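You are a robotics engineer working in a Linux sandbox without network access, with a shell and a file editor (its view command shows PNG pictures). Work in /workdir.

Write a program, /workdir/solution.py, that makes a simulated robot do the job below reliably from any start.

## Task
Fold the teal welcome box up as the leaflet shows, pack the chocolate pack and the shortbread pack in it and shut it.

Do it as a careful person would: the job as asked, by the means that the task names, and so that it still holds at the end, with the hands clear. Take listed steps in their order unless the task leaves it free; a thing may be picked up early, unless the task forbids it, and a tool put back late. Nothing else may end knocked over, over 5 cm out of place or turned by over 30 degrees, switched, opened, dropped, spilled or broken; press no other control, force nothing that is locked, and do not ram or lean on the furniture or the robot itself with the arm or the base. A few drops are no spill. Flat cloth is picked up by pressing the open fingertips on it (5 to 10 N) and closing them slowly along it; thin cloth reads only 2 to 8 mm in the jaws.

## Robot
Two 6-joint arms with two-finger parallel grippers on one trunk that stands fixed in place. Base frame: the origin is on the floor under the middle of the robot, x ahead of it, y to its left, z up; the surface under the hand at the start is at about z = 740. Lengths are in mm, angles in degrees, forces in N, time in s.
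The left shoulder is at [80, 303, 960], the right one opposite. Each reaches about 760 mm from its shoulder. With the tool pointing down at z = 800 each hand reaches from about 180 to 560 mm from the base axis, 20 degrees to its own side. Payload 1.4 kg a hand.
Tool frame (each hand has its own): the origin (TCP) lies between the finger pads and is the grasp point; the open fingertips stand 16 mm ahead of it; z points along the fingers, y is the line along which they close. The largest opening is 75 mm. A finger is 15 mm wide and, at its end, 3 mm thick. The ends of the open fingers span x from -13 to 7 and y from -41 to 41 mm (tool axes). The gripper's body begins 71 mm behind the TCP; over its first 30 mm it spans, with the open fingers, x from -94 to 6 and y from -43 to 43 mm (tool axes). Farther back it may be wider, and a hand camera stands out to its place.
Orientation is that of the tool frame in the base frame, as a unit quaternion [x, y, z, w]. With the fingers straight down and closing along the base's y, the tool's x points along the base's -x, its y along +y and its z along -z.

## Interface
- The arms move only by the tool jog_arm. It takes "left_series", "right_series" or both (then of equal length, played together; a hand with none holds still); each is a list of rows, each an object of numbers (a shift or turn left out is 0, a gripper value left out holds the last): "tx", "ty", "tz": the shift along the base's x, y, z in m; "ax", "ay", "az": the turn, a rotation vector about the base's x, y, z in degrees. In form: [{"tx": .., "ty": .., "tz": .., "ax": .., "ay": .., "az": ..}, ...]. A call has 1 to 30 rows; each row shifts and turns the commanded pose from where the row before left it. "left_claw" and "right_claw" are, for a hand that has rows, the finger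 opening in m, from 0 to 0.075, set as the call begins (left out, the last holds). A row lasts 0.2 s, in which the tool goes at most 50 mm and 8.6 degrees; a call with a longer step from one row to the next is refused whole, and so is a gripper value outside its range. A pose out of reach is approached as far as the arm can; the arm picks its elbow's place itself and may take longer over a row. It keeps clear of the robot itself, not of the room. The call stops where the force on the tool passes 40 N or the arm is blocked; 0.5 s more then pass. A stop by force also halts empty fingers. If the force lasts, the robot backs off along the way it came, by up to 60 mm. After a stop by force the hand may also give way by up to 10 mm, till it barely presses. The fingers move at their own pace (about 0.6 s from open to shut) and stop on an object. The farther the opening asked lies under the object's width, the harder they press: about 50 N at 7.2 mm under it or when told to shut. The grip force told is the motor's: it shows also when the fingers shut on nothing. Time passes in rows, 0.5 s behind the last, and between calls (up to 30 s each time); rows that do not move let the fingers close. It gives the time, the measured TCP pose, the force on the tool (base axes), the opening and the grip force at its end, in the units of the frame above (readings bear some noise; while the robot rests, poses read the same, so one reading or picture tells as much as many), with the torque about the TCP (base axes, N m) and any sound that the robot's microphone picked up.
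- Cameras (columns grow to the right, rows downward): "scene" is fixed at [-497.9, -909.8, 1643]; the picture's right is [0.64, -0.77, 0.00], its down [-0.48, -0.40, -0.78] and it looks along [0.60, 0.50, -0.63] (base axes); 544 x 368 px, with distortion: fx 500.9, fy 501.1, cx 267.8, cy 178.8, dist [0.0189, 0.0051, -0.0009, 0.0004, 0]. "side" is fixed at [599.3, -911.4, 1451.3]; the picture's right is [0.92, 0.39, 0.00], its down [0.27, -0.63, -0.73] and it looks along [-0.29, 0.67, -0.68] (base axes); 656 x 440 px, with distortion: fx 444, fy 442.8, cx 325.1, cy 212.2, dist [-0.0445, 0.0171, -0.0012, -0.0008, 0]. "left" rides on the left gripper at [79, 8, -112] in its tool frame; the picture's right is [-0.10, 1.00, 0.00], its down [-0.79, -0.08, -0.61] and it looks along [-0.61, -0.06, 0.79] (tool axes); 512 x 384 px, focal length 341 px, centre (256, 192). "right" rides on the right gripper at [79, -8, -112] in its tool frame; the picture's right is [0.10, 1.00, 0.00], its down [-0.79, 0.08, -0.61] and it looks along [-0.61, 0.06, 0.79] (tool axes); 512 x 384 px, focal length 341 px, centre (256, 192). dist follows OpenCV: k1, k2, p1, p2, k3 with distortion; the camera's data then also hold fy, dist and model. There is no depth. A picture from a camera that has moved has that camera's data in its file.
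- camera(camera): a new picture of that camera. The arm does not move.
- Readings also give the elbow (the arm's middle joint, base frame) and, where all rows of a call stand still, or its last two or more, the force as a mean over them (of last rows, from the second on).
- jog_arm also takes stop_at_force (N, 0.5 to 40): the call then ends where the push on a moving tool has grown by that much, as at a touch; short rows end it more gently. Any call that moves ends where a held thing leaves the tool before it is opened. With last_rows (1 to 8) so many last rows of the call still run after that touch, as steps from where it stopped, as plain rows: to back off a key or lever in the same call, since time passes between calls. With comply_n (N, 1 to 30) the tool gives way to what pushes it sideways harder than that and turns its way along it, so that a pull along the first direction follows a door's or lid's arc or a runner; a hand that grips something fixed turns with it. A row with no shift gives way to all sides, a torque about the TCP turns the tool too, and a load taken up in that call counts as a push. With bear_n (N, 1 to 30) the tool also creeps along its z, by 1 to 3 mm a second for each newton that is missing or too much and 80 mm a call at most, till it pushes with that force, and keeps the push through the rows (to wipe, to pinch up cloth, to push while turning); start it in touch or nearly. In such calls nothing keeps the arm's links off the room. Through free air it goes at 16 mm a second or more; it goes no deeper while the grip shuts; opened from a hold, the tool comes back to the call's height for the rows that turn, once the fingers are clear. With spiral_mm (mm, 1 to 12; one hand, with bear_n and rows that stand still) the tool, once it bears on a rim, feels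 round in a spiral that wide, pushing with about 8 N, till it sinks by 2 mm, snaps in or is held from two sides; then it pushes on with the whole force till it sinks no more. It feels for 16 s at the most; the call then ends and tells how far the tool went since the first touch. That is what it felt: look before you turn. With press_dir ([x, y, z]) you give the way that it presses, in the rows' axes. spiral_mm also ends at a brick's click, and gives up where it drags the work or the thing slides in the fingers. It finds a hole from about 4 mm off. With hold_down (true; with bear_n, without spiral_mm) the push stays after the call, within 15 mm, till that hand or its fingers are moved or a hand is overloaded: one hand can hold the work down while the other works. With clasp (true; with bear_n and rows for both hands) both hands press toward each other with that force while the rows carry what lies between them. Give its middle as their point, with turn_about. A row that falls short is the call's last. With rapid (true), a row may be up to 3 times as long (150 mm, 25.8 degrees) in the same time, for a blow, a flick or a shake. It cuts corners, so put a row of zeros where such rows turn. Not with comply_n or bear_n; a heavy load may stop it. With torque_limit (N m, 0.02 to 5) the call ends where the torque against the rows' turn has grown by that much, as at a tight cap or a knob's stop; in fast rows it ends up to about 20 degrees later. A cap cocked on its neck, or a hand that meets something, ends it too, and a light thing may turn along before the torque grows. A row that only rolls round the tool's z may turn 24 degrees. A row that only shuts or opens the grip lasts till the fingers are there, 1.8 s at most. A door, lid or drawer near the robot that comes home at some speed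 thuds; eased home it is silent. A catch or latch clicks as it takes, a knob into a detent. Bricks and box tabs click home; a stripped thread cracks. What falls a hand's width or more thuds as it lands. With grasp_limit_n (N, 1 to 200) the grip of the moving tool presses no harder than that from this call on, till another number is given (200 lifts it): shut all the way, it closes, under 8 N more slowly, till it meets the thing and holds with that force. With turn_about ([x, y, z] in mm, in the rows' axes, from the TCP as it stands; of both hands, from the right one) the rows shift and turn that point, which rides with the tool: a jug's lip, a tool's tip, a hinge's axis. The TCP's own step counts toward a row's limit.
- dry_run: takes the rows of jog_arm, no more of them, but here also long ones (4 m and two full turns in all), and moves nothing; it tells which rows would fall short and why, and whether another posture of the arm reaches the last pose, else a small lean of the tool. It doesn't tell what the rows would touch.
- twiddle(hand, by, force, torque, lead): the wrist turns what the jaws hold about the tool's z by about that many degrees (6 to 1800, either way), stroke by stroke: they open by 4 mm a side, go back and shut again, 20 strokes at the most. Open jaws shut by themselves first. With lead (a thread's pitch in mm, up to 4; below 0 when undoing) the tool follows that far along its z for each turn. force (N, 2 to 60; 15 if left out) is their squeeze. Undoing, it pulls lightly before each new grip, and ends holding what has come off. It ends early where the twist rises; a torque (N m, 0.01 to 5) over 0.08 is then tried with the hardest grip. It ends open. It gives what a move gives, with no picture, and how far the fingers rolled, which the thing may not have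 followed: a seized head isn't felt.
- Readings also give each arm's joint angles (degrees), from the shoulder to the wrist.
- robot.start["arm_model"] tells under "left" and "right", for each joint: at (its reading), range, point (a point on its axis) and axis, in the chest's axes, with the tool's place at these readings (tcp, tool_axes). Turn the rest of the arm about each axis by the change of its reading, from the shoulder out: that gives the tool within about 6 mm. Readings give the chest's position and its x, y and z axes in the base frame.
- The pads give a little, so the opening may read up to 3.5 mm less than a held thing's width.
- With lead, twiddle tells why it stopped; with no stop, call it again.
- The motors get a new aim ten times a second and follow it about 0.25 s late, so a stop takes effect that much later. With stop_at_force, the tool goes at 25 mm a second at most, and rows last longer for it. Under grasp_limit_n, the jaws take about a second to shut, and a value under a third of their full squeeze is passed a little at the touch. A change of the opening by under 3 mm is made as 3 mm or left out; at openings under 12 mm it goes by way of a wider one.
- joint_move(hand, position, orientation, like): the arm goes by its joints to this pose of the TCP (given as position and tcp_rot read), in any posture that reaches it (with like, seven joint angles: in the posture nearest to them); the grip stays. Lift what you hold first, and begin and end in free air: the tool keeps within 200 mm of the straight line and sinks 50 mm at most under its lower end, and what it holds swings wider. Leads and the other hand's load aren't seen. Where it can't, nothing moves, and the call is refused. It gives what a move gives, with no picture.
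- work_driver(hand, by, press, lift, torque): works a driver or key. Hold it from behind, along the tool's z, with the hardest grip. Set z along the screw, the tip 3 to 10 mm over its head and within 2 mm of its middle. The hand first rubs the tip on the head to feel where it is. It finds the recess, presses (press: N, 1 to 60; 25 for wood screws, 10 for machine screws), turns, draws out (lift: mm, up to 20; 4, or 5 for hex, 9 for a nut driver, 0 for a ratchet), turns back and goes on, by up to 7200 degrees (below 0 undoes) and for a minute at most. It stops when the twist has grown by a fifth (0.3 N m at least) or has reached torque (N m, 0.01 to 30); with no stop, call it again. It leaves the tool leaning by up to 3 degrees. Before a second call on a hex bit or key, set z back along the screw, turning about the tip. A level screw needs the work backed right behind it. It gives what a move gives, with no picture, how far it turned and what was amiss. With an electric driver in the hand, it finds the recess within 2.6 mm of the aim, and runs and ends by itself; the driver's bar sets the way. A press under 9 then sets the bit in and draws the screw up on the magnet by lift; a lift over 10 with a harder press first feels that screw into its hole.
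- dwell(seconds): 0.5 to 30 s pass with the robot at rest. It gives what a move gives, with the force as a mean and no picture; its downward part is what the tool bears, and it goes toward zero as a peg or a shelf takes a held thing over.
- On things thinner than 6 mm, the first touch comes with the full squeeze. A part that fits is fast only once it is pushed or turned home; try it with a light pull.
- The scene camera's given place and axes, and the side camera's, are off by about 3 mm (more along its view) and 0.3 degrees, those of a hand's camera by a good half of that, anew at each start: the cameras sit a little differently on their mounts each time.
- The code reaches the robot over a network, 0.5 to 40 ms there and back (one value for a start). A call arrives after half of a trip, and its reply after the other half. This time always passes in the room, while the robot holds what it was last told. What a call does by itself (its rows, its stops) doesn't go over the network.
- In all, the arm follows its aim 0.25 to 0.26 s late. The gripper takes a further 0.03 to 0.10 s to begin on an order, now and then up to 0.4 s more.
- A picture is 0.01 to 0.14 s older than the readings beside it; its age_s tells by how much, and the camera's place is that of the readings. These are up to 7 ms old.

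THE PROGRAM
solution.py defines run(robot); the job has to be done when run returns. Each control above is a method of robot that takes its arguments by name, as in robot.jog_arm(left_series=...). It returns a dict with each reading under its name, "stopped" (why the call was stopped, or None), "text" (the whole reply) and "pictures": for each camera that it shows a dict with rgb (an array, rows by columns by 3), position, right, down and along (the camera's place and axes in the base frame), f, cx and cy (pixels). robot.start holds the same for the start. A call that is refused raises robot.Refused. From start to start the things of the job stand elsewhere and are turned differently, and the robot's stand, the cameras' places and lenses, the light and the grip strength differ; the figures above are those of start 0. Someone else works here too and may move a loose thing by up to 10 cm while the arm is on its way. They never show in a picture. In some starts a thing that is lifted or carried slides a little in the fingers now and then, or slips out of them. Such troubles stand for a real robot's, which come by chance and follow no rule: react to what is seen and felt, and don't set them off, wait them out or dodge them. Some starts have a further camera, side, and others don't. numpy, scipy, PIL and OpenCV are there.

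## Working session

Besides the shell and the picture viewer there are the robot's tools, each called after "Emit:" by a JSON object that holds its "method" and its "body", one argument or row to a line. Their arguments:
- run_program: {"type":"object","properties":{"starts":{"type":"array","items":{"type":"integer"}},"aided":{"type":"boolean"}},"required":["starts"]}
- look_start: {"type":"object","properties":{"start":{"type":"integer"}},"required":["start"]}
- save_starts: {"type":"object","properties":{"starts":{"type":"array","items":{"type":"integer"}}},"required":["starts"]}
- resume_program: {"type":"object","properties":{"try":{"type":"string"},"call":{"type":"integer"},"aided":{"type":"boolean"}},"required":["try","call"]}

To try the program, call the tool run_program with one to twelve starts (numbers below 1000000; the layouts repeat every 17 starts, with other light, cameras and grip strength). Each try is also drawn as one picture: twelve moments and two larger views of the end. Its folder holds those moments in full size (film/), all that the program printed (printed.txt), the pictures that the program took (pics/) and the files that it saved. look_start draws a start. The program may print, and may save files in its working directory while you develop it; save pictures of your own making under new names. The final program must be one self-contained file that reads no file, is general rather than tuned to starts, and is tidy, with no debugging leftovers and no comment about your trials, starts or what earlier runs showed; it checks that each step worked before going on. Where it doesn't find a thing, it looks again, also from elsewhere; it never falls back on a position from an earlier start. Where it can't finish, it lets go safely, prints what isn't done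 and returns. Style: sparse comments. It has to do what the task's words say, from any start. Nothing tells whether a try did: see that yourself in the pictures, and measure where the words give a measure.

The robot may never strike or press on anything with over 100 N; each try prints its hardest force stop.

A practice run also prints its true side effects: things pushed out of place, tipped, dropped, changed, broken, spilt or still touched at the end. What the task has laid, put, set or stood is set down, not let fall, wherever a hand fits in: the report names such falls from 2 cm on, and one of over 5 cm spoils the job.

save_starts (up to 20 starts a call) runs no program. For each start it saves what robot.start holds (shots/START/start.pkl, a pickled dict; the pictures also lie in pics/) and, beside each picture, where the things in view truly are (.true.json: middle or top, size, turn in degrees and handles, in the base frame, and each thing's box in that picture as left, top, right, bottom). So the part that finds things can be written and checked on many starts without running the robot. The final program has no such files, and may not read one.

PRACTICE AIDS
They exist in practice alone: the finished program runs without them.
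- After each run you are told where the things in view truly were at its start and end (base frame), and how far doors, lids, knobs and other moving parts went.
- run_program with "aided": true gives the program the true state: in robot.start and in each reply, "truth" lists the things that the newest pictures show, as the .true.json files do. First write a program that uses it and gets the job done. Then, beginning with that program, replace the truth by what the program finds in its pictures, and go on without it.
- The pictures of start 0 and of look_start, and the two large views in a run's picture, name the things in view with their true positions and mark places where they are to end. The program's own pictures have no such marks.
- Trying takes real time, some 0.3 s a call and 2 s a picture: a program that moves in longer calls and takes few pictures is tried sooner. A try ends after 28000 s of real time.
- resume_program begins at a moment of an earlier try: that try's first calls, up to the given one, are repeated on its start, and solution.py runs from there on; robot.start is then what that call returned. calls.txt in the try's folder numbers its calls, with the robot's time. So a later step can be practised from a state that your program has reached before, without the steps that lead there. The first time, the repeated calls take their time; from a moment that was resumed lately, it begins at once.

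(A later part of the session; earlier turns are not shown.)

```bash
cd /workdir/dev; wc -l *.py; cat build.sh; cat arm.py
```

```text
    23 a1.py
    13 a10.py
    16 a11.py
    16 a12.py
    24 a2.py
    28 a3.py
    26 a4.py
    24 a5.py
    17 a6.py
    25 a7.py
    12 a8.py
    10 a9.py
   301 arm.py
   125 box.py
    68 box0.py
    44 e1.py
    47 e2.py
    22 e3.py
    17 ears.py
    25 f1.py
   515 folds.py
   170 front.py
    43 geo.py
    72 harness.py
   207 job.py
    24 k0.py
    92 kin.py
    83 lid.py
    96 lift.py
   162 main.py
    46 mock.py
    14 o1.py
    12 o2.py
     7 o3.py
    16 off.py
    97 old_box.py
    98 old_ears6.py
   171 old_folds.py
   208 old_folds2.py
   361 old_folds3.py
   374 old_folds4.py
   309 old_folds5.py
   379 old_folds6.py
   125 old_front6.py
   307 old_see.py
   116 old_shut1.py
   178 packs.py
   112 plan.py
    81 pry.py
    49 rect.py
   415 see.py
     8 sheet.py
   129 shut.py
    28 t1.py
    17 t2.py
   124 table.py
    11 tr.py
    30 vt.py
    23 vt2.py
    29 x0.py
    39 x1.py
    14 x10.py
     9 x11.py
    10 x12.py
     8 x13.py
     8 x14.py
    16 x15.py
    11 x16.py
     7 x17.py
    17 x18.py
    28 x2.py
     5 x20.py
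     5 x21.py
     3 x22.py
    43 x3.py
    47 x4.py
    20 x5.py
    20 x6.py
    13 x7.py
    33 x8.py
    21 x9.py
    33 xb.py
     5 xx.py
  6636 total
#!/bin/bash
# usage: build.sh files...
cd /workdir/dev
cat kin.py arm.py box.py see.py table.py plan.py job.py folds.py ears.py front.py lid.py shut.py packs.py main.py "$@" | grep -vE '^from (kin|arm|box|see|job|plan|folds|ears|front|lid|packs|shut|table|main) import \*' > ../solution.py
python3 -m py_compile ../solution.py && rm -rf ../__pycache__
from kin import *
from contextlib import suppress
from functools import lru_cache

# ---------------------------------------------------------------- arms

RAD = np.pi / 180
UP = np.array([0, 0, 1.0])
# Calibration: joint zeros, base shift, base tilt, sag, backlash, link lengths, camera shift and turn.
CAL_MEAN = np.r_[np.zeros(11), np.array([0.05, 0, 0.5, 0.5]) * RAD, np.full(6, -0.1 * RAD), np.zeros(10)]
CAL_SD = np.r_[np.array([2, 1.5, 1.5, 3.5, 3.5, 3.5]) * RAD, 10, 10, 10, 0.5 * RAD, 0.5 * RAD,
               np.array([0.12, 0.12, 0.6, 0.6]) * RAD, np.full(6, 0.08 * RAD), 1.5, 1.5, 1.5, 1.5,
               1.2, 1.2, 1.2, np.full(3, 0.2 * RAD)]
STIFF = np.array([80, 80, 80, 10, 10, 10.0])
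# How far each joint trails its command: by friction, by friction under load, at rest, and by sag under load.
TRAIL_MEAN = np.array([[0.45, 1.55, 0.9, 1.15, 1.2, 0.8], [0, 0.3, 0, 0, 0, 0], [0, -0.2, 0.3, -0.15, 0, 0], [0] * 6]).T * RAD
TRAIL_SD = np.array([[0.15, 0.3, 0.25, 0.3, 0.3, 0.25], [0.01, 0.2, 0.05, 0.1, 0.05, 0.05],
                     [0.05, 0.5, 0.6, 0.3, 0.1, 0.1], [0.01, 0.3, 0.2, 0.3, 0.15, 0.15]]).T * RAD
LOAD_MID, LOAD_SPAN = np.array([0, 7.5, 4.6, 0.3, 0, 0]), np.array([1, 4, 1, 0.6, 0.4, 0.4])


JITTER = np.array([0.08, 0.1, 0.2, 0.12, 0.1, 0.1]) * RAD
JOINT_SETS = [np.array([k >> j & 1 for j in range(6)], bool) for k in range(1, 64)]


def gravity(hand, q):
    return joint_loads(hand, tuple(q))


@lru_cache(8)
def joint_loads(hand, q):
    o, axes, _, R = chain(hand, q)
    centres = np.array([(o[1] + o[2]) / 2, (o[2] + o[3]) / 2, (o[3] + o[4]) / 2,
                        o[4] + 20 * R[:, 2], o[4] + 75 * R[:, 2]])
    weight = np.array([14.4, 9.6, 4.6, 3.9, 6.9]) / 1000
    lever = [weight[max(j - 1, 0):] @ (centres[max(j - 1, 0):] - o[j]) for j in range(6)]
    return np.array([a[1] * m[0] - a[0] * m[1] for a, m in zip(axes, lever)])


def jacobian(hand, q, point=(0, 0, 0)):
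    o, axes, p, R = chain(hand, q)
    return np.vstack([np.cross(axes, p + R @ point - o).T, axes.T])


def real_fk(hand, q, cal, way=0.0):
    """The true tool pose at the motor readings q, the joints having last moved in the sense of way."""
    load = gravity(hand, q)
    q = q + cal[:6] + cal[15:21] * way
    q[1:5] += cal[11:15] * load[1:5]
    R = rx(cal[9]) @ ry(cal[10]) @ rz(q[0])
    p = np.array([60, 300 * SIGN[hand], 960]) + cal[6:9] + 20 * R[:, 0]
    R = R @ ry(q[1])
    p = p + (264 + cal[21]) * R[:, 2]
    R = R @ ry(q[2])
    p = p + R @ [245 + cal[22], 0, 60]
    R = R @ ry(q[3])
    p = p + (74 + cal[23]) * R[:, 0]
    R = R @ rz(q[4]) @ rx(q[5])
    return p + R @ [166.3 + cal[24], 0, -44], R @ TOOL0


def finger_points(width, side):
    """Convex pieces of one finger, in the tool frame."""
    levels = [(16, -5, 3), (0, -20, 6.5), (-40, -57, 20), (-58, -94, 27), (-72, -94, 27)]
    rings = [[(x, side * (width / 2 + y), z) for x in (6.5, x0) for y in (0, thick)] for z, x0, thick in levels]
    return [np.array(a + b, float) for a, b in zip(rings, rings[1:])]


def cuboid(lo, hi):
    return np.array([(x, y, z) for x in (lo[0], hi[0]) for y in (lo[1], hi[1]) for z in (lo[2], hi[2])], float)


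def hand_pieces(width):
    half = max(45, width / 2 + 27)
    return finger_points(width, 1) + finger_points(width, -1) + [
        cuboid((-94, -half, -101), (7, half, -60)), cuboid((-80, -32, -200), (-13, 32, -101)),
        cuboid((-15, -14, -131), (75, 14, -117)), cuboid((72, -24, -142), (106, 24, -106))]


def arm_links(hand, q):
    """The ends of the links and of the wrist's motor, all about 42 mm in radius."""
    o, axes, _, _ = chain(hand, q)
    knee = o[2] + rz(q[0]) @ ry(q[1] + q[2]) @ [55, 0, 58]
    return np.array([(o[1], o[2]), (o[2], knee), (knee, o[3]), (o[3], o[4]), (o[4], o[4] + 76 * axes[4])])


def arm_spine(hand, q):
    return np.vstack([np.linspace(a, b, int(np.linalg.norm(b - a) / 36) + 2)[1:] for a, b in arm_links(hand, q)])


class Arm:
    def __init__(self, hand, start):
        self.hand = hand
        self.cal = CAL_MEAN.copy()
        self.trail, self.trail_var = TRAIL_MEAN.copy(), np.array([np.diag(sd ** 2) for sd in TRAIL_SD])
        self.cmd = read_pose(start, hand)
        self.synced = True
        self.read(start)
        self.aim, self.push = self.q.copy(), np.zeros(6)
        p, R = self.cmd
        cam = start['pictures'][hand]
        self.mount = (R.T @ (cam['position'] - p), R.T @ camera_axes(cam))

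    def read(self, reply):
        self.q = ik(self.hand, *read_pose(reply, self.hand))[0]
        self.width, self.grip = reply[self.hand + '_width'], reply[self.hand + '_grip_force']
        self.force = np.array(reply[self.hand + '_wrist_force'])
        self.behind = ik(self.hand, *self.cmd)[0] - self.q
        lag, sag = self.band(self.q)
        self.way = np.clip((self.behind - sag) / (0.3 * lag), -1, 1)

    def band(self, q):
        """Half the width and the middle of the band of commands that leave each joint standing at q."""
        load = (gravity(self.hand, q) - LOAD_MID) / LOAD_SPAN
        return self.trail[:, 0] + self.trail[:, 1] * load, self.trail[:, 2] + self.trail[:, 3] * load

    def learn(self, moved):
        """Refine the bands after a free move that ended with these joint steps."""
        load = (gravity(self.hand, self.q) - LOAD_MID) / LOAD_SPAN
        for j in np.flatnonzero(np.abs(moved) > 0.7 * RAD):
            h = np.array([self.push[j], self.push[j] * load[j], 1, load[j]])
            gain = self.trail_var[j] @ h / (h @ self.trail_var[j] @ h + (0.25 * RAD) ** 2)
            self.trail[j] += gain * np.clip(self.behind[j] - h @ self.trail[j], -RAD, RAD)
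            self.trail_var[j] += np.diag([1, 0, 4, 0]) * (0.02 * RAD) ** 2 - np.outer(gain, h @ self.trail_var[j])

    def pose(self):
        return real_fk(self.hand, self.q, self.cal, self.way)

    def camera(self, cal):
        p, R = real_fk(self.hand, self.q, cal, self.way)
        return p + R @ (self.mount[0] + cal[25:28]), R @ rot(cal[28:31]) @ self.mount[1]

    def solve(self, p, R):
        """Motor angles that bring the true tool to this pose, and their margin."""
        pn, Rn = np.array(p, float), R
        for _ in range(4):
            q = ik(self.hand, pn, Rn)[0]
            pt, Rt = real_fk(self.hand, q, self.cal)
            pn, Rn = pn + p - pt, R @ Rt.T @ Rn
        return ik(self.hand, pn, Rn)

    def strain(self, q, force, point=(0, 0, 16)):
        """How far the joints' commands must lead for a push, kept short of what counts as a blocked arm."""
        lead = jacobian(self.hand, q, point)[:3].T @ force / 1000 / STIFF
        return lead * min(1, 112 / (np.linalg.norm(jacobian(self.hand, q)[:3] @ lead) + 1e-9))

    def command(self, q, force=None, point=(0, 0, 16)):
        """The command that leads the joints to q against their friction, with a push of the tool's point on top."""
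        self.push = np.clip(self.push + (q - self.aim) / (0.08 * RAD), -1, 1)
        self.aim = q
        strain = np.zeros(6)
        if force is not None:
            strain = self.strain(q, force, point)
            if force[2] < -2:
                self.push[1] = 1
        lag, sag = self.band(q)
        return np.clip(q + strain + lag * self.push + sag, Q_LO + 0.02, Q_HI - 0.02)

    def row(self, q):
        p, R = fk(self.hand, q)
        step = np.r_[(p - self.cmd[0]) / 1000, np.degrees(rotvec(R @ self.cmd[1].T))]
        self.cmd = (p, R)
        return step


def claw_value(width):
    return float(np.clip(width, 0, 75)) / 1000


def camera_axes(cam):
    return Rot.from_matrix(np.c_[cam['right'], cam['down'], cam['along']]).as_matrix()


def between(a, b, t):
    return a[0] + (np.asarray(b[0], float) - a[0]) * t, rot(rotvec(b[1] @ a[1].T) * t) @ a[1]


def line(a, b, step=25.0, turn=5.0):
    """Poses from a (left out) to b, at most step mm and turn degrees apart."""
    n = max(np.linalg.norm(np.subtract(b[0], a[0])) / step, np.linalg.norm(rotvec(b[1] @ a[1].T)) / RAD / turn, 1)
    n = int(np.ceil(n))
    return [between(a, b, (k + 1) / n) for k in range(n)]


class Trouble(Exception):
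    pass


class Slip(Trouble):
    pass


class Rig:
    """Both arms, moved by true tool poses."""

    def __init__(self, robot):
        self.robot = robot
        self.arms = {h: Arm(h, robot.start) for h in SIGN}
        self.heard = ''

    def take(self, reply):
        for arm in self.arms.values():
            if arm.hand + '_position' in reply:
                arm.read(reply)
            if reply.get('stopped'):
                arm.synced = False
        self.heard += ' '.join(s for s in reply['text'].split('\n') if 'heard' in s)
        if reply.get('stopped'):
            raise (Slip if 'left the tool' in reply['stopped'] else Trouble)(reply['stopped'].split(';')[0])
        return reply

    def sync(self, arm):
        p, R = fk(arm.hand, arm.q)
        arm.cmd, arm.synced = (p, R), True
        arm.aim, arm.push = arm.q.copy(), np.zeros(6)
        self.take(self.robot.joint_move(hand=arm.hand, position=p.tolist(),
                                        orientation=Rot.from_matrix(R).as_quat().tolist()))

    def play(self, commands, claws=None, rest=1, **options):
        """Send joint commands, a list for each hand; those of two hands are played together."""
        n = max(len(c) for c in commands.values())
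        steps = {h: [] for h in commands}
        for k in range(n):
            new = {h: self.arms[h].row(c[min(k, len(c) - 1)]) for h, c in commands.items()}
            parts = int(np.ceil(max(max(np.linalg.norm(s[:3]) / 0.048, np.linalg.norm(s[3:]) / 8.4, 1e-9)
                                    for s in new.values())))
            for h, s in new.items():
                steps[h] += [s / parts] * parts
        for h in steps:
            steps[h] += [np.zeros(6)] * rest
        for k in range(0, len(next(iter(steps.values()))), 30):
            args = {h + '_series': [dict(zip(('tx', 'ty', 'tz', 'ax', 'ay', 'az'), map(float, s))) for s in rows[k:k + 30]]
                    for h, rows in steps.items()}
            args.update({h + '_claw': claw_value(w) for h, w in (claws or {}).items()})
            reply = self.take(self.robot.jog_arm(**args, **options))
            if 'out of reach' in reply['text']:
                for h in commands:
                    self.arms[h].synced = False
                return False
        return True

    def follow(self, paths, claws=None, force=None, rest=1, point=(0, 0, 16), **options):
        """Lead the hands through true poses, one each row."""
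        commands = {}
        for h, path in paths.items():
            arm = self.arms[h]
            if not arm.synced:
                self.sync(arm)
            commands[h] = [arm.command(arm.solve(*pose[:2])[0], pose[2] if len(pose) > 2 else (force or {}).get(h), point)
                           for pose in path]
        return self.play(commands, claws, rest, **options)

    def target(self, hand):
        arm = self.arms[hand]
        return real_fk(hand, arm.aim if arm.synced else arm.q, arm.cal)

    def go(self, hand, p, R, step=25.0, turn=5.0, claw=None, force=None, rest=1, **options):
        return self.follow({hand: line(self.target(hand), (p, R), step, turn)}, None if claw is None else {hand: claw},
                           {hand: force}, rest, **options)

    def grip(self, hand, width, rows=3, **options):
        return self.take(self.robot.jog_arm(**{hand + '_series': [{'tx': 0.0}] * rows, hand + '_claw': claw_value(width)}, **options))

    def land(self, hand, p, R, point, rise=12.0, within=1.8, care=np.diag([1.0, 1, 0])):
        """Set a point of the hand down, and again with a correction while the readings put it beside its place."""
        shift = np.zeros(3)
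        for k in range(5):
            self.go(hand, p + shift + rise * UP, R, 12, rest=0)
            self.go(hand, p + shift - 3 * UP, R, 5)
            at, axes = self.arms[hand].pose()
            error = care @ (p + R @ point - at - axes @ point)
            if np.linalg.norm(error) < within + 0.3 * k:
                break
            shift += 0.85 * error
        return error

    def settle(self, hand, p, R, within=1.0, tries=5, point=(0, 0, 16), lever=25):
        """Bring a point of a free hand to its place by the readings, with the joints that answer best."""
        arm = self.arms[hand]
        goal = p + R @ point
        for k in range(tries + 1):
            at, axes = arm.pose()
            error = np.r_[goal - at - axes @ point, lever * rotvec(R @ axes.T)]
            if np.linalg.norm(error) < within or k == tries:
                return np.linalg.norm(error)
            J = jacobian(hand, arm.q, point) * np.repeat([1, lever], 3)[:, None]
            lag, sag = arm.band(arm.q)
            taut = (arm.behind - sag) / lag
            reach = np.linalg.norm(J[:3], axis=0)
            best = (np.inf, None)
            for use in JOINT_SETS:
                step = np.zeros(6)
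                step[use] = np.linalg.solve(J[:, use].T @ J[:, use] + 100 * np.eye(use.sum()), J[:, use].T @ error)
                doubt = JITTER * reach * np.where(taut * np.sign(step) > 0.6, 1, 1.6) * use
                cost = ((J @ step - error) ** 2).sum() + (doubt ** 2).sum()
                best = min(best, (cost, step), key=lambda b: b[0])
            step, now = best[1], arm.q + arm.behind
            fresh = arm.q + step + sag + 0.9 * lag * np.sign(step)
            nudge = np.where(taut * np.sign(step) > 0.8, now + step, fresh)
            arm.aim, arm.push = arm.q + step, np.where(step != 0, np.sign(step), np.clip(taut, -1, 1))
            self.play({hand: [np.where(step != 0, nudge, now)]})
```

```bash
cd /workdir/dev; cat folds.py
```

```text
from job import *

# ---------------------------------------------------------------- moves

LENGTH = {'side': 49.2, 'front': 49.2, 'inner': 48.1, 'top': 54.8, 'flap': 40.8, 'wing': 40.8, 'front ear': 60.7, 'back ear': 56.7}
PLACES = {'side': (0, -35, 35), 'inner': (0, -15, 15), 'top': (0, -15, 15), 'flap': (0, -40, 40), 'wing': (222, 205, 240)}

FRONT = ['front', 'top', 'inner']


def kind(name):
    return name.strip('+-')


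def carried_by(name):
    return [n for n, moved in zip(NAMES, MOVED_BY[:, CREASES.index(name)]) if moved]


def sets_to(angle):
    """Where a crease comes to rest after it has been held at an angle."""
    return max(0.65 * (angle - 11), 0)


def lowest_corner(R, ys):
    corners = np.array([(x, y, 16.0) for x in (-5, 6) for y in ys])
    return corners[(corners @ R[2]).argmin()]


def give(cell, hand, pose, push):
    """How far the arm yields to a push."""
    q = ik(hand, *pose)[0]
    return np.linalg.norm(jacobian(hand, q)[:3] @ cell.arms[hand].strain(q, push / 10)) * 10


def wrapped(angle, period=2 * np.pi):
    return (angle + period / 2) % period - period / 2


class Hold:
    """Shut fingers pressing on a point; given a path of points, they take what they press on along it."""
    within = np.inf

    def __init__(self, cell, force, hand, path, turn, lean, spin):
        self.hand, self.push, self.options = hand, -force * UP, (hand, turn, lean, spin)
        ahead = bearing(hand, np.mean(path, 0))
        self.R = leaning(ahead + turn, lean, ahead + spin)
        self.tip = lowest_corner(self.R, (-3, 3))
        self.path = np.array(path) - self.R @ self.tip
        self.p = self.path[0]
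        self.cost = give(cell, hand, (self.p, self.R), self.push) / 300

    def outline(self):
        return [(p, self.R, 0, self.push) for p in self.path[::4]] + [(self.p + 60 * UP, self.R, 0, 0 * UP)]

    def stance(self):
        return [(self.p, self.R)]


class Crease:
    """A panel's crease in the room, at one place along it."""

    def __init__(self, state, name, shift):
        parent, at, axis, _ = PANELS[name]
        R, t = panel_frame(state, parent)
        self.length = LENGTH.get(kind(name))
        self.origin = R @ [*np.add(at, np.abs(axis) * shift), 0] + t
        self.axis, self.normal = R @ [*axis, 0], R[:, 2]
        self.out = np.cross(self.normal, self.axis)

    def along(self, angle):
        return self.out * np.cos(angle * RAD) + self.normal * np.sin(angle * RAD)


class Pinch(Crease):
    """One fingertip stands on the lying card behind a crease, while the other takes the panel's edge up and over."""
    push = -20 * UP

    def __init__(self, cell, name, rest, back, top, hand, flip, lean, shift):
        super().__init__(cell.belief.state, name, shift)
        self.hand, self.flip, self.rest, self.back, self.top = hand, flip, rest, back, top
        self.options = (hand, flip, lean, shift, top, round(back))
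        self.reach = self.length * np.cos(rest * RAD)
        self.rise = self.length * np.sin(self.rest * RAD) + 25
        self.wide = 75 if rest > 50 else self.reach + back + 3
        self.R = frame(-UP + np.tan(lean * RAD) * self.axis, -flip * self.out)
        self.corner, self.hug = lowest_corner(self.R, [0])[0], self.push - 5 * self.out
        self.foot = self.origin - back * self.out + HALF * UP
        self.cost = (abs(shift - PLACES[kind(name)][0]) / 1000 + abs(lean) / 200 - top / 60 +
                     give(cell, hand, self.pose(top, 50), self.push) / 350)

    def tip(self, width, outer=False):
        return np.array([self.corner, self.flip * (-width / 2 if outer else width / 2 + 3), 16])

    def tips(self, arm):
        p, R = arm.pose()
        return np.array([self.tip(arm.width, outer) for outer in (False, True)]) @ R.T + p

    def step_to(self, arm):
        self.foot = self.foot + self.out * ((self.tips(arm)[0] - self.foot) @ self.out)

    def pose(self, roll, width, height=0.0):
        R = rot(self.axis * roll * RAD) @ self.R
        return self.foot + height * UP - R @ self.tip(width), R

    def edgewise(self, roll, width, gap, height):
        """The outer fingertip on the table at the panel's edge."""
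        R = rot(self.axis * roll * RAD) @ self.R
        return self.origin + (self.reach + gap) * self.out + (height - HALF) * UP - R @ self.tip(width, True), R

    def holding(self, angle):
        """The roll and the opening at which the outer finger holds the panel at an angle."""
        roll = np.clip(angle - 80, 0, self.top)
        tilt = (angle - roll) * RAD
        if tilt < np.pi / 2:
            return roll, self.back * np.cos(roll * RAD) + self.length * np.cos(tilt) - 3
        return roll, (self.back * np.sin(angle * RAD) + HALF * (1 + np.cos(angle * RAD))) / np.sin(tilt) - 3

    def outline(self):
        return [(*self.pose(roll, width, height), width, self.push * (height == 0))
                for roll, width, height in ((0, self.wide, self.rise), (-3, self.wide, 0), (self.top, self.wide, 0),
                                            (self.top, self.wide - 15 if self.rest < 50 else 12, 0))]


class Grip:
    """A panel held by its faces and taken through shapes of the box. A stage is a shape (degrees by crease, or a place),
    a lift in N that leads the hand on the way there, and the seconds for which the shape is held."""
    opening, thickness, squeeze = 30, 3.0, 0

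    def __init__(self, cell, name, hand, flip, lean, shift, radius, stages, cost, held=None):
        self.name, self.hand, self.stages, self.cost, self.options = name, hand, stages, cost, (hand, flip, lean, shift, stages[1][0])
        if name == 'front':
            self.opening, self.thickness, self.squeeze = 36, 9.7, 3
        at, axis = (np.array([*part, 0.0]) for part in PANELS[name][1:3])
        out = np.cross(UP, axis)
        self.R = frame(-out * np.cos(lean * RAD) + axis * np.sin(lean * RAD), flip * UP)
        self.tip = np.array([6.0 if self.R[:, 0] @ out < 0 else -5.0, 0, 16])
        self.p = at + np.abs(axis) * shift + radius * out + (self.thickness / 2 - HALF) * UP - self.R @ self.tip
        self.states, self.held = [cell.belief.state], held or len(stages)
        for shape, _, _ in stages:
            self.states.append(shaped(self.states[-1], shape))
        del self.states[0]

    def pose(self, state, back=0.0):
        R, t = panel_frame(state, self.name)
        return R @ (self.p - back * self.R[:, 2]) + t, R @ self.R

    def steps(self, k, degrees=6.0):
        a, b = self.states[k - 1:k + 1]
        far = np.linalg.norm(self.pose(a)[0] - self.pose(b)[0]) / 2.5
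        return np.linspace(a, b, int(max(np.abs(b - a)[2:].max() / RAD, far) / degrees) + 2)[1:]

    def approach(self):
        return [self.pose(self.states[0], back) for back in (45, 0)]

    def outline(self, shared=False):
        states = [state for k in range(1, self.held if shared else len(self.states)) for state in self.steps(k, 36)]
        return [(*pose, self.opening, 0 * UP) for pose in self.approach()] + [(*self.pose(state), 3, 0 * UP) for state in states] + [
            (*self.pose(self.states[-1], 45), 30, 0 * UP)] * (not shared or self.held == len(self.states))


class Prop(Grip):
    """A grip on the finished front wall that keeps the tray down: by a push near the wall, and by the wall's lean beyond it."""

    def __init__(self, cell, flip, lean, shift):
        super().__init__(cell, 'front', 'left', flip, lean, shift, 24, [({}, 0, 0)] * 2, abs(lean) / 200 + abs(shift) / 500)
        self.bearing = (*self.pose(shaped(self.states[0], {'front': 94})), -8 * UP)

    def stance(self):
        return [self.pose(self.states[0])]


class Scoop(Grip, Crease):
    """A grip on a panel that lies low: one finger goes behind its edge, and it rights itself between the closing fingers."""
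    opening = 66

    def __init__(self, cell, name, rest, hand, flip, lean, shift, stages, cost, held=None):
        Crease.__init__(self, shaped(cell.belief.state, stages[0][0]), name, shift)
        self.rest, self.low = rest, stages[0][0][name]
        room = self.edge(rest)[2] - TABLE - 3 * self.along(self.low + 90)[2] - 1
        self.depth = min(room / max(self.along(self.low)[2], 0.1), 0.42 * self.length, 18)
        self.gap = np.clip(room - self.depth, 8, 15)
        super().__init__(cell, name, hand, flip, lean, shift, self.length - self.depth, stages, cost, held)

    def edge(self, angle):
        return self.origin + self.along(angle) * self.length - self.along(angle + 90) * HALF

    def behind(self, angle, width, depth, gap=0.0):
        R = self.pose(self.states[0])[1]
        return self.edge(angle) - depth * self.along(self.low) + (width / 2 - gap) * self.along(self.low + 90) - R @ self.tip, R

    def approach(self):
        return [self.behind(self.rest, self.opening, depth, self.gap) for depth in (-25, -4, self.depth + 1)]


# ---------------------------------------------------------------- folding


class Folder(Cell):
    def wait(self, seconds):
        self.take(self.robot.dwell(seconds=seconds))

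    def presses(self, hand, paths, force, leans=(20, 40), skip=()):
        return self.choose([Hold(self, force, hand, path, turn, lean, spin) for path in paths
                            for turn in (-60, -30, 0, 30, 60) for lean in leans for spin in (90, 180, 270)], skip)

    def weights(self, hand, spots, force):
        """Ways to hold the card down at one of these spots."""
        return self.presses(hand, [[self.spot(x, y, 2 * HALF)] for x, y in spots], force)

    def match(self, moves, skip, holds=None, room=20):
        """The best move, the hold of the other hand that goes with it, and how well they fit."""
        moves = self.choose(moves(), skip)[:14]
        if not moves or holds is None:
            return (moves[0], None, moves[0].fit) if moves else (None, None, 0.0)
        holds, best, merit = holds(), (None, None, 0.0), -np.inf
        for move in moves:
            space = self.beside(move)
            for hold in holds:
                if min(move.fit, hold.fit) - move.cost - hold.cost > merit:
                    fit = min(move.fit, hold.fit, *((space.gaps(space.arm.solve(*pose)[0], 0)[1] - room) / 25 for pose in hold.stance()))
                    if fit > 0 and fit - move.cost - hold.cost > merit:
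                        best, merit = (move, hold, fit), fit - move.cost - hold.cost
        return best

    def plan(self, purpose, moves, skip, holds=None, room=20):
        """Choose a move and set the other hand to its hold, or out of the way. The box is moved where nothing fits."""
        move, hold, fit = self.match(moves, skip, holds, room)
        if move is None:
            here, fits = self.belief.place.copy(), []
            places = self.places(here)[1:25]
            for place in places:
                self.belief.place[:] = place
                fits.append(self.match(moves, skip, holds, room)[2])
                if fits[-1] > 0.3:
                    break
            self.belief.place[:] = here
            self.note('arranged', None, np.round(fits, 2))
            if any(fits):
                self.shift(places[np.argmax(fits)])
                move, hold, fit = self.match(moves, skip, holds, room)
        if move is None:
            raise Trouble(f'no hand can {purpose}')
        self.note(purpose, None, move.options, hold and hold.options, round(fit, 2))
        self.park(move.hand if hold else OTHER[move.hand])
        if hold:
            self.hold(hold)
        return move, hold

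    def places(self, wish):
        """Places to which the box can be slid, those nearest to the wish first."""
        here = self.belief.place
        local = box_cloud(np.zeros(3), self.belief.angles)[::3]
        things = cKDTree(np.vstack([self.fixtures] + [surface(pack.corners(), 6) for pack in self.loose().values()]))

        def gap(place):
            return min(things.query(local @ rz(place[2]).T + [*place[:2], 0], distance_upper_bound=30)[0].min(), 30)
        steps = [np.array([x, y, turn]) for x in range(-60, 61, 20) for y in range(-60, 61, 30) for turn in range(-30, 31, 10)]
        places, least = [], min(gap(here) - 6, 6)
        for step in sorted(steps, key=lambda step: np.linalg.norm(step / [20, 30, 10])):
            way = np.r_[wish[:2] - here[:2], wrapped(wish[2] - here[2])] + step * [1, 1, RAD]
            base = OUTLINES[0] @ rz((here + way)[2]).T
            if (here + way)[0] + base[:, 0].min() > self.rim[0] - 5 and gap(here + way) > 12 and all(gap(here + way * t) > least for t in (0.2, 0.4, 0.6, 0.8)):
                places.append(here + way)
                if len(places) == 25:
                    break
        return places

    def loose(self):
        """The packs that are not in the box."""
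        return {name: pack for name, pack in self.packs.items() if np.abs(self.in_box(pack.centre)[:2]).max() > 80}

    def bring(self, x, y, yaw):
        """Slide the box as near to a place as there is room."""
        for _ in range(4):
            places = self.places(np.array([x, y, yaw * RAD]))
            if not places:
                raise Trouble('there is no room for the box')
            if (np.abs(places[0] - self.belief.place) < [9, 18, 5 * RAD]).all() or not self.shift(places[0]):
                return

    def shift(self, place):
        """Slide the box toward a place, by a wall that stands or else under both hands; tell whether there was a way."""
        walls = [name for name in ('side+', 'side-') if self.belief.angle(name) > 65]
        way = place - self.belief.place
        return any(self.tow(walls, self.belief.place + share * way) if walls else self.drag(self.belief.place + share * way) for share in (1, 0.5, 0.25))

    def tow(self, walls, place):
        def grips():
            return [Grip(self, name, hand, flip, lean, shift, 25, [({}, 0, 0), ({'place': place}, 0, 0)], abs(lean) / 200 + abs(shift) / 300)
                    for name in walls for hand in SIGN for flip in (1, -1) for lean in range(-45, 46, 15) for shift in (-30, 0, 30)]
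        if not self.choose(grips(), NAMES):
            return False
        self.locate(self.work('move the box', grips, NAMES))
        return True

    def drag(self, place):
        """The fingertips press far apart, and that one harder which has the longer way."""
        places = np.linspace(self.belief.place, place, 9)
        paths = {y: np.array([rz(at[2]) @ [0, y, 0] + [*at[:2], TABLE + 2 * HALF] for at in places]) for y in (-160, -106, -50, 106, 200, 303)}
        ways = {y: np.linalg.norm(path[-1] - path[0]) + 1 for y, path in paths.items()}
        holds = {hand: [] for hand in SIGN}
        for y, path in paths.items():
            hand = 'left' if y < 0 else 'right'
            for hold in self.presses(hand, [path], 5 + 6 * ways[y] / max(ways.values()), (10, 25, 40))[:5]:
                hold.cost -= abs(y) / 400
                holds[hand].append(hold)
        for pair in sorted(((a, b) for a in holds['left'] for b in holds['right']), key=lambda pair: sum(hold.cost - hold.fit for hold in pair)):
            postures = [[self.arms[hold.hand].solve(p, hold.R)[0] for p in hold.path[::4]] for hold in pair]
            if all(self.space('left', (), [(b, 0)]).gaps(a, 0)[1] > 25 for a, b in zip(*postures)):
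                self.note('drag', None, [(hold.options, self.in_box(hold.p)[1].round(), round(hold.push[2]), round(hold.fit, 2)) for hold in pair])
                self.park('right')
                self.slide(pair)
                self.belief.place[:] = place
                self.belief.loosen(6, 3)
                self.park('right')
                self.locate('left')
                return True
        return False

    def slide(self, holds):
        """Press on something and take it along the holds' paths."""
        for hold in holds:
            self.hold(hold)
        starts = [self.arms[hold.hand].pose()[0] for hold in holds]
        ways = [hold.path[-1] - hold.p for hold in holds]
        forces = {hold.hand: hold.push - 0.35 * hold.push[2] * way / (np.linalg.norm(way) + 5) for hold, way in zip(holds, ways)}
        steps = np.linspace(0, 8, int(np.abs(ways).max() / 10) + 3)
        self.follow({hold.hand: [(np.array([np.interp(t, range(9), part) for part in hold.path.T]), hold.R) for t in steps] for hold in holds}, force=forces)
        extra = np.zeros((len(holds), 3))
        for _ in range(4):
            short = (np.add(starts, ways) - [self.arms[hold.hand].pose()[0] for hold in holds]) * [1, 1, 0]
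            self.note(' short', None, *short[:, :2])
            if np.abs(short).max() < 4:
                break
            extra += np.clip(short, -20, 20)
            self.follow({hold.hand: [(hold.path[-1] + more, hold.R)] * 2 for hold, more in zip(holds, extra)}, force=forces)
        for hold in holds:
            hold.p = np.r_[self.arms[hold.hand].pose()[0][:2], hold.p[2]]
        self.follow({hold.hand: [(hold.p, hold.R, hold.push)] * 2 for hold in holds})
        for hold in holds:
            self.unhold(hold)

    def hold(self, hold):
        hand = self.holder = hold.hand
        if isinstance(hold, Prop):
            if not self.seize(hold):
                self.release(hold, hold.states[0])
                raise Trouble(f'the {hold.name} was missed')
            return self.follow({hand: [hold.bearing]}, rest=2)
        self.travel(hand, hold.p + 30 * UP, hold.R, 0)
        self.land(hand, hold.p, hold.R, hold.tip, within=hold.within)
        self.follow({hand: [(hold.p - UP, hold.R, share * hold.push) for share in (0.25, 0.5, 0.75, 1)]}, point=hold.tip)

    def unhold(self, hold):
        if isinstance(hold, Prop):
            self.follow({hold.hand: hold.stance() * 2})
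            return self.release(hold, hold.states[0])
        self.follow({hold.hand: [(hold.p, hold.R, share * hold.push) for share in (0.6, 0.3, 0)] +
                     [(hold.p + height * UP, hold.R) for height in (10, 25, 45, 60)]}, point=hold.tip)

    def pinch_for(self, name, rest, back, tops):
        def pinches():
            options = [Pinch(self, name, rest, back, top, hand, flip, lean, shift) for hand in SIGN for flip in (1, -1)
                       for top in tops for lean in (-35, -25, -12, 12, 25, 35) for shift in PLACES[kind(name)]]
            return [pinch for pinch in options if (pinch.foot + (pinch.wide if rest < 50 else 0) * pinch.out)[0] > self.rim[0] + 4]
        return self.plan(f'bend the {name}', pinches, carried_by(name))[0]

    def stand(self, pinch, rolls, width, claw=None, share=1.0, rest=0):
        """Roll and open the hand about its standing fingertip."""
        self.follow({pinch.hand: [pinch.pose(roll, width, -1) for roll in rolls]}, claw and {pinch.hand: claw},
                    {pinch.hand: share * pinch.push}, rest, pinch.tip(width))

    def anchor(self, pinch):
        hand, width = pinch.hand, pinch.wide
        self.travel(hand, *pinch.outline()[0][:3])
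        self.land(hand, *pinch.pose(2, width), pinch.tip(width), care=np.outer(pinch.out, pinch.out))
        self.stand(pinch, [2], width, share=0.5)
        self.stand(pinch, [2], width)
        if self.arms[hand].force[2] < 19:
            pinch.push = pinch.push * min(21 / max(self.arms[hand].force[2], 1), 1.35)
            self.stand(pinch, [2], width)

    def leave(self, pinch, roll, width):
        hand, now = pinch.hand, self.arms[pinch.hand].width
        for w in np.linspace(now, width, int((width - now) / 14) + 2)[1:]:
            self.stand(pinch, [roll], w, w, 0.6)
        self.stand(pinch, [roll], width, share=0.25)
        self.follow({hand: [pinch.pose(roll * (1 - k / 8), width, 12 * k) for k in range(1, 7)]})

    def nip(self, pinch):
        """Stand the outer fingertip on the table at the panel's edge, and roll till the inner one bears and the jaws bite."""
        hand, arm, claw, roll = pinch.hand, self.arms[pinch.hand], pinch.wide, -5.0

        def bear(load=1.0):
            point = pinch.tip(claw, True) + min(arm.grip / 10, 1) * (pinch.tip(claw) - pinch.tip(claw, True))
            self.follow({hand: [pinch.edgewise(roll, claw, 2, -1)] * 2}, {hand: claw}, {hand: load * pinch.hug}, 0, point)
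            self.note(f' bear {roll:.1f}', pinch)
            return pinch.tips(arm).mean(0) @ pinch.out
        self.travel(hand, *pinch.edgewise(roll, claw, 4, pinch.rise), claw)
        self.land(hand, *pinch.edgewise(roll, claw, 4, 0), pinch.tip(claw, True), care=np.outer(pinch.out, pinch.out))
        before = [bear(load) for load in (0.4, 0.75, 1)][-1]
        while roll < 7 and claw > pinch.reach - 4 and arm.grip < 11:
            claw -= 3.1
            after = bear()
            if after > before and arm.grip < 11:
                roll, claw = roll + 0.8, claw + 3.1 * (arm.grip < 2)
                after = bear()
            before = after
        return claw, roll

    def pry(self, name, rest):
        """Pinch a lying panel between its edge and its crease, and roll it up till it keeps a bend."""
        pinch = self.pinch_for(name, max(rest, 0), 10, (24, 32, 40, 48))
        hand, arm = pinch.hand, self.arms[pinch.hand]
        claw, roll = self.nip(pinch)
        pinch.step_to(arm)
        with suppress(Slip):
            for ahead in range(16, pinch.top + 1, 4):
                if arm.grip < 1:
                    break
                self.follow({hand: [pinch.pose(step, arm.width, -1) for step in np.linspace(roll, ahead, int((ahead - roll) / 5) + 2)[1:]]},
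                            force={hand: pinch.hug}, rest=0, point=pinch.tip(arm.width))
                roll = ahead
                self.note(f' roll {roll:.0f}', pinch)
                if arm.grip < 7.5 and (pinch.origin - pinch.tips(arm)[0]) @ pinch.out > 3:
                    claw -= 3.1
                    self.grip(hand, claw, 1)
                    self.note(' closed', pinch)
        self.wait(7 if arm.grip > 1 else 0.5)
        self.note(' held', pinch)
        pinch.step_to(arm)
        self.leave(pinch, roll, pinch.wide + 3)
        self.belief.expect(name, sets_to(pinch.rest + roll), 10)
        return self.check(hand, name)

    def seize(self, grip):
        hand, (first, *others) = grip.hand, grip.approach()
        self.travel(hand, *first, grip.opening)
        for pose in others:
            self.go(hand, *pose, 7)
        if isinstance(grip, Scoop):
            width = min(grip.depth * np.tan((grip.low - grip.rest) * RAD) + 18, 56) if grip.rest < grip.low else 30
            self.follow({hand: [grip.behind(grip.rest, width, grip.depth + 1, 3)]}, {hand: width})
            self.follow({hand: [grip.behind(a, 3, grip.depth + 2) for a in np.linspace(grip.rest, grip.low, 3)]}, {hand: 0}, rest=2)
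        else:
            self.grip(hand, grip.squeeze, 2)
        self.note('shut', hand, self.arms[hand].grip)
        self.squeezes += grip.name == 'front'
        return 0.4 * grip.thickness < self.arms[hand].width < grip.thickness + 2.5

    def release(self, grip, state):
        self.grip(grip.hand, self.arms[grip.hand].width + 28)
        self.go(grip.hand, *grip.pose(state, 45), 12)

    def work(self, purpose, grips, skip, holds=None):
        """Carry out the best of the grips, with the other hand in one of the holds."""
        grip, hold = self.plan(purpose, grips, skip, holds)
        hand, state = grip.hand, grip.states[0]
        for k, (shape, lift, seconds) in list(enumerate(grip.stages))[1:] if self.seize(grip) else ():
            if k == grip.held:
                self.unhold(hold)
                self.park(hold.hand)
                hold = None
            lead = next(iter(shape)) if lift else 'base'
            self.follow({hand: [(*grip.pose(state), lift * panel_frame(state, lead)[0][:, 2]) for state in grip.steps(k)]})
            state = grip.states[k]
            self.note(f'stage {k}', hand)
            if seconds:
                self.wait(seconds)
        self.release(grip, state)
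        if hold:
            self.unhold(hold)
        if state is not grip.states[0]:
            self.belief.assume(state)
        return hand

    def turn_up(self, name):
        """Take a side by its faces and hold it over till the crease has set."""
        rest = self.belief.angle(name)
        hand = self.work(f'take hold of the {name}', lambda: [
            Scoop(self, name, rest, hand, flip, lean, shift, [({name: low}, 0, 0), ({name: high}, 0, 9), ({name: sets_to(high) + 4}, 0, 0)],
                  0.03 * bool(shift) + abs(lean) / 200 + (low - high) / 60)
            for hand in SIGN for flip in (1, -1) for low in (65, 72, 80) for high in (110, 120, 130, 140)
            for lean in range(-45, 46, 15) for shift in PLACES[kind(name)]], carried_by(name))
        return self.check(hand, name)

    def press_over(self, name, goal, back):
        """Close the fingers on a standing panel till it lies over at an angle, and hold it there till the crease has set."""
        rest = self.belief.angle(name)
        pinch = self.pinch_for(name, rest, back, (24, 30, 36))
        self.anchor(pinch)
        arm, claw = self.arms[pinch.hand], pinch.wide
        for angle in np.r_[rest, np.linspace(90, goal + 8, 7)]:
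            roll, width = pinch.holding(angle)
            claw = min(width, claw - 3.1)
            self.stand(pinch, [roll], claw)
            self.grip(pinch.hand, claw, 1)
            if angle > goal - 5:
                self.note(f' over {angle:.0f}', pinch)
            if angle > goal - 15 and arm.grip > 3:
                break
        self.wait(10)
        self.leave(pinch, roll, 70)
        self.belief.expect(name, sets_to(goal), 10)
        return self.check(pinch.hand, name)

    def crease(self, name, goal, back):
        """The next step in working a panel up from the table and over toward the goal angle."""
        angle = self.belief.angle(name)
        if angle < 22:
            self.pry(name, angle)
        elif angle < 48:
            self.turn_up(name)
        else:
            self.press_over(name, goal, back)
```

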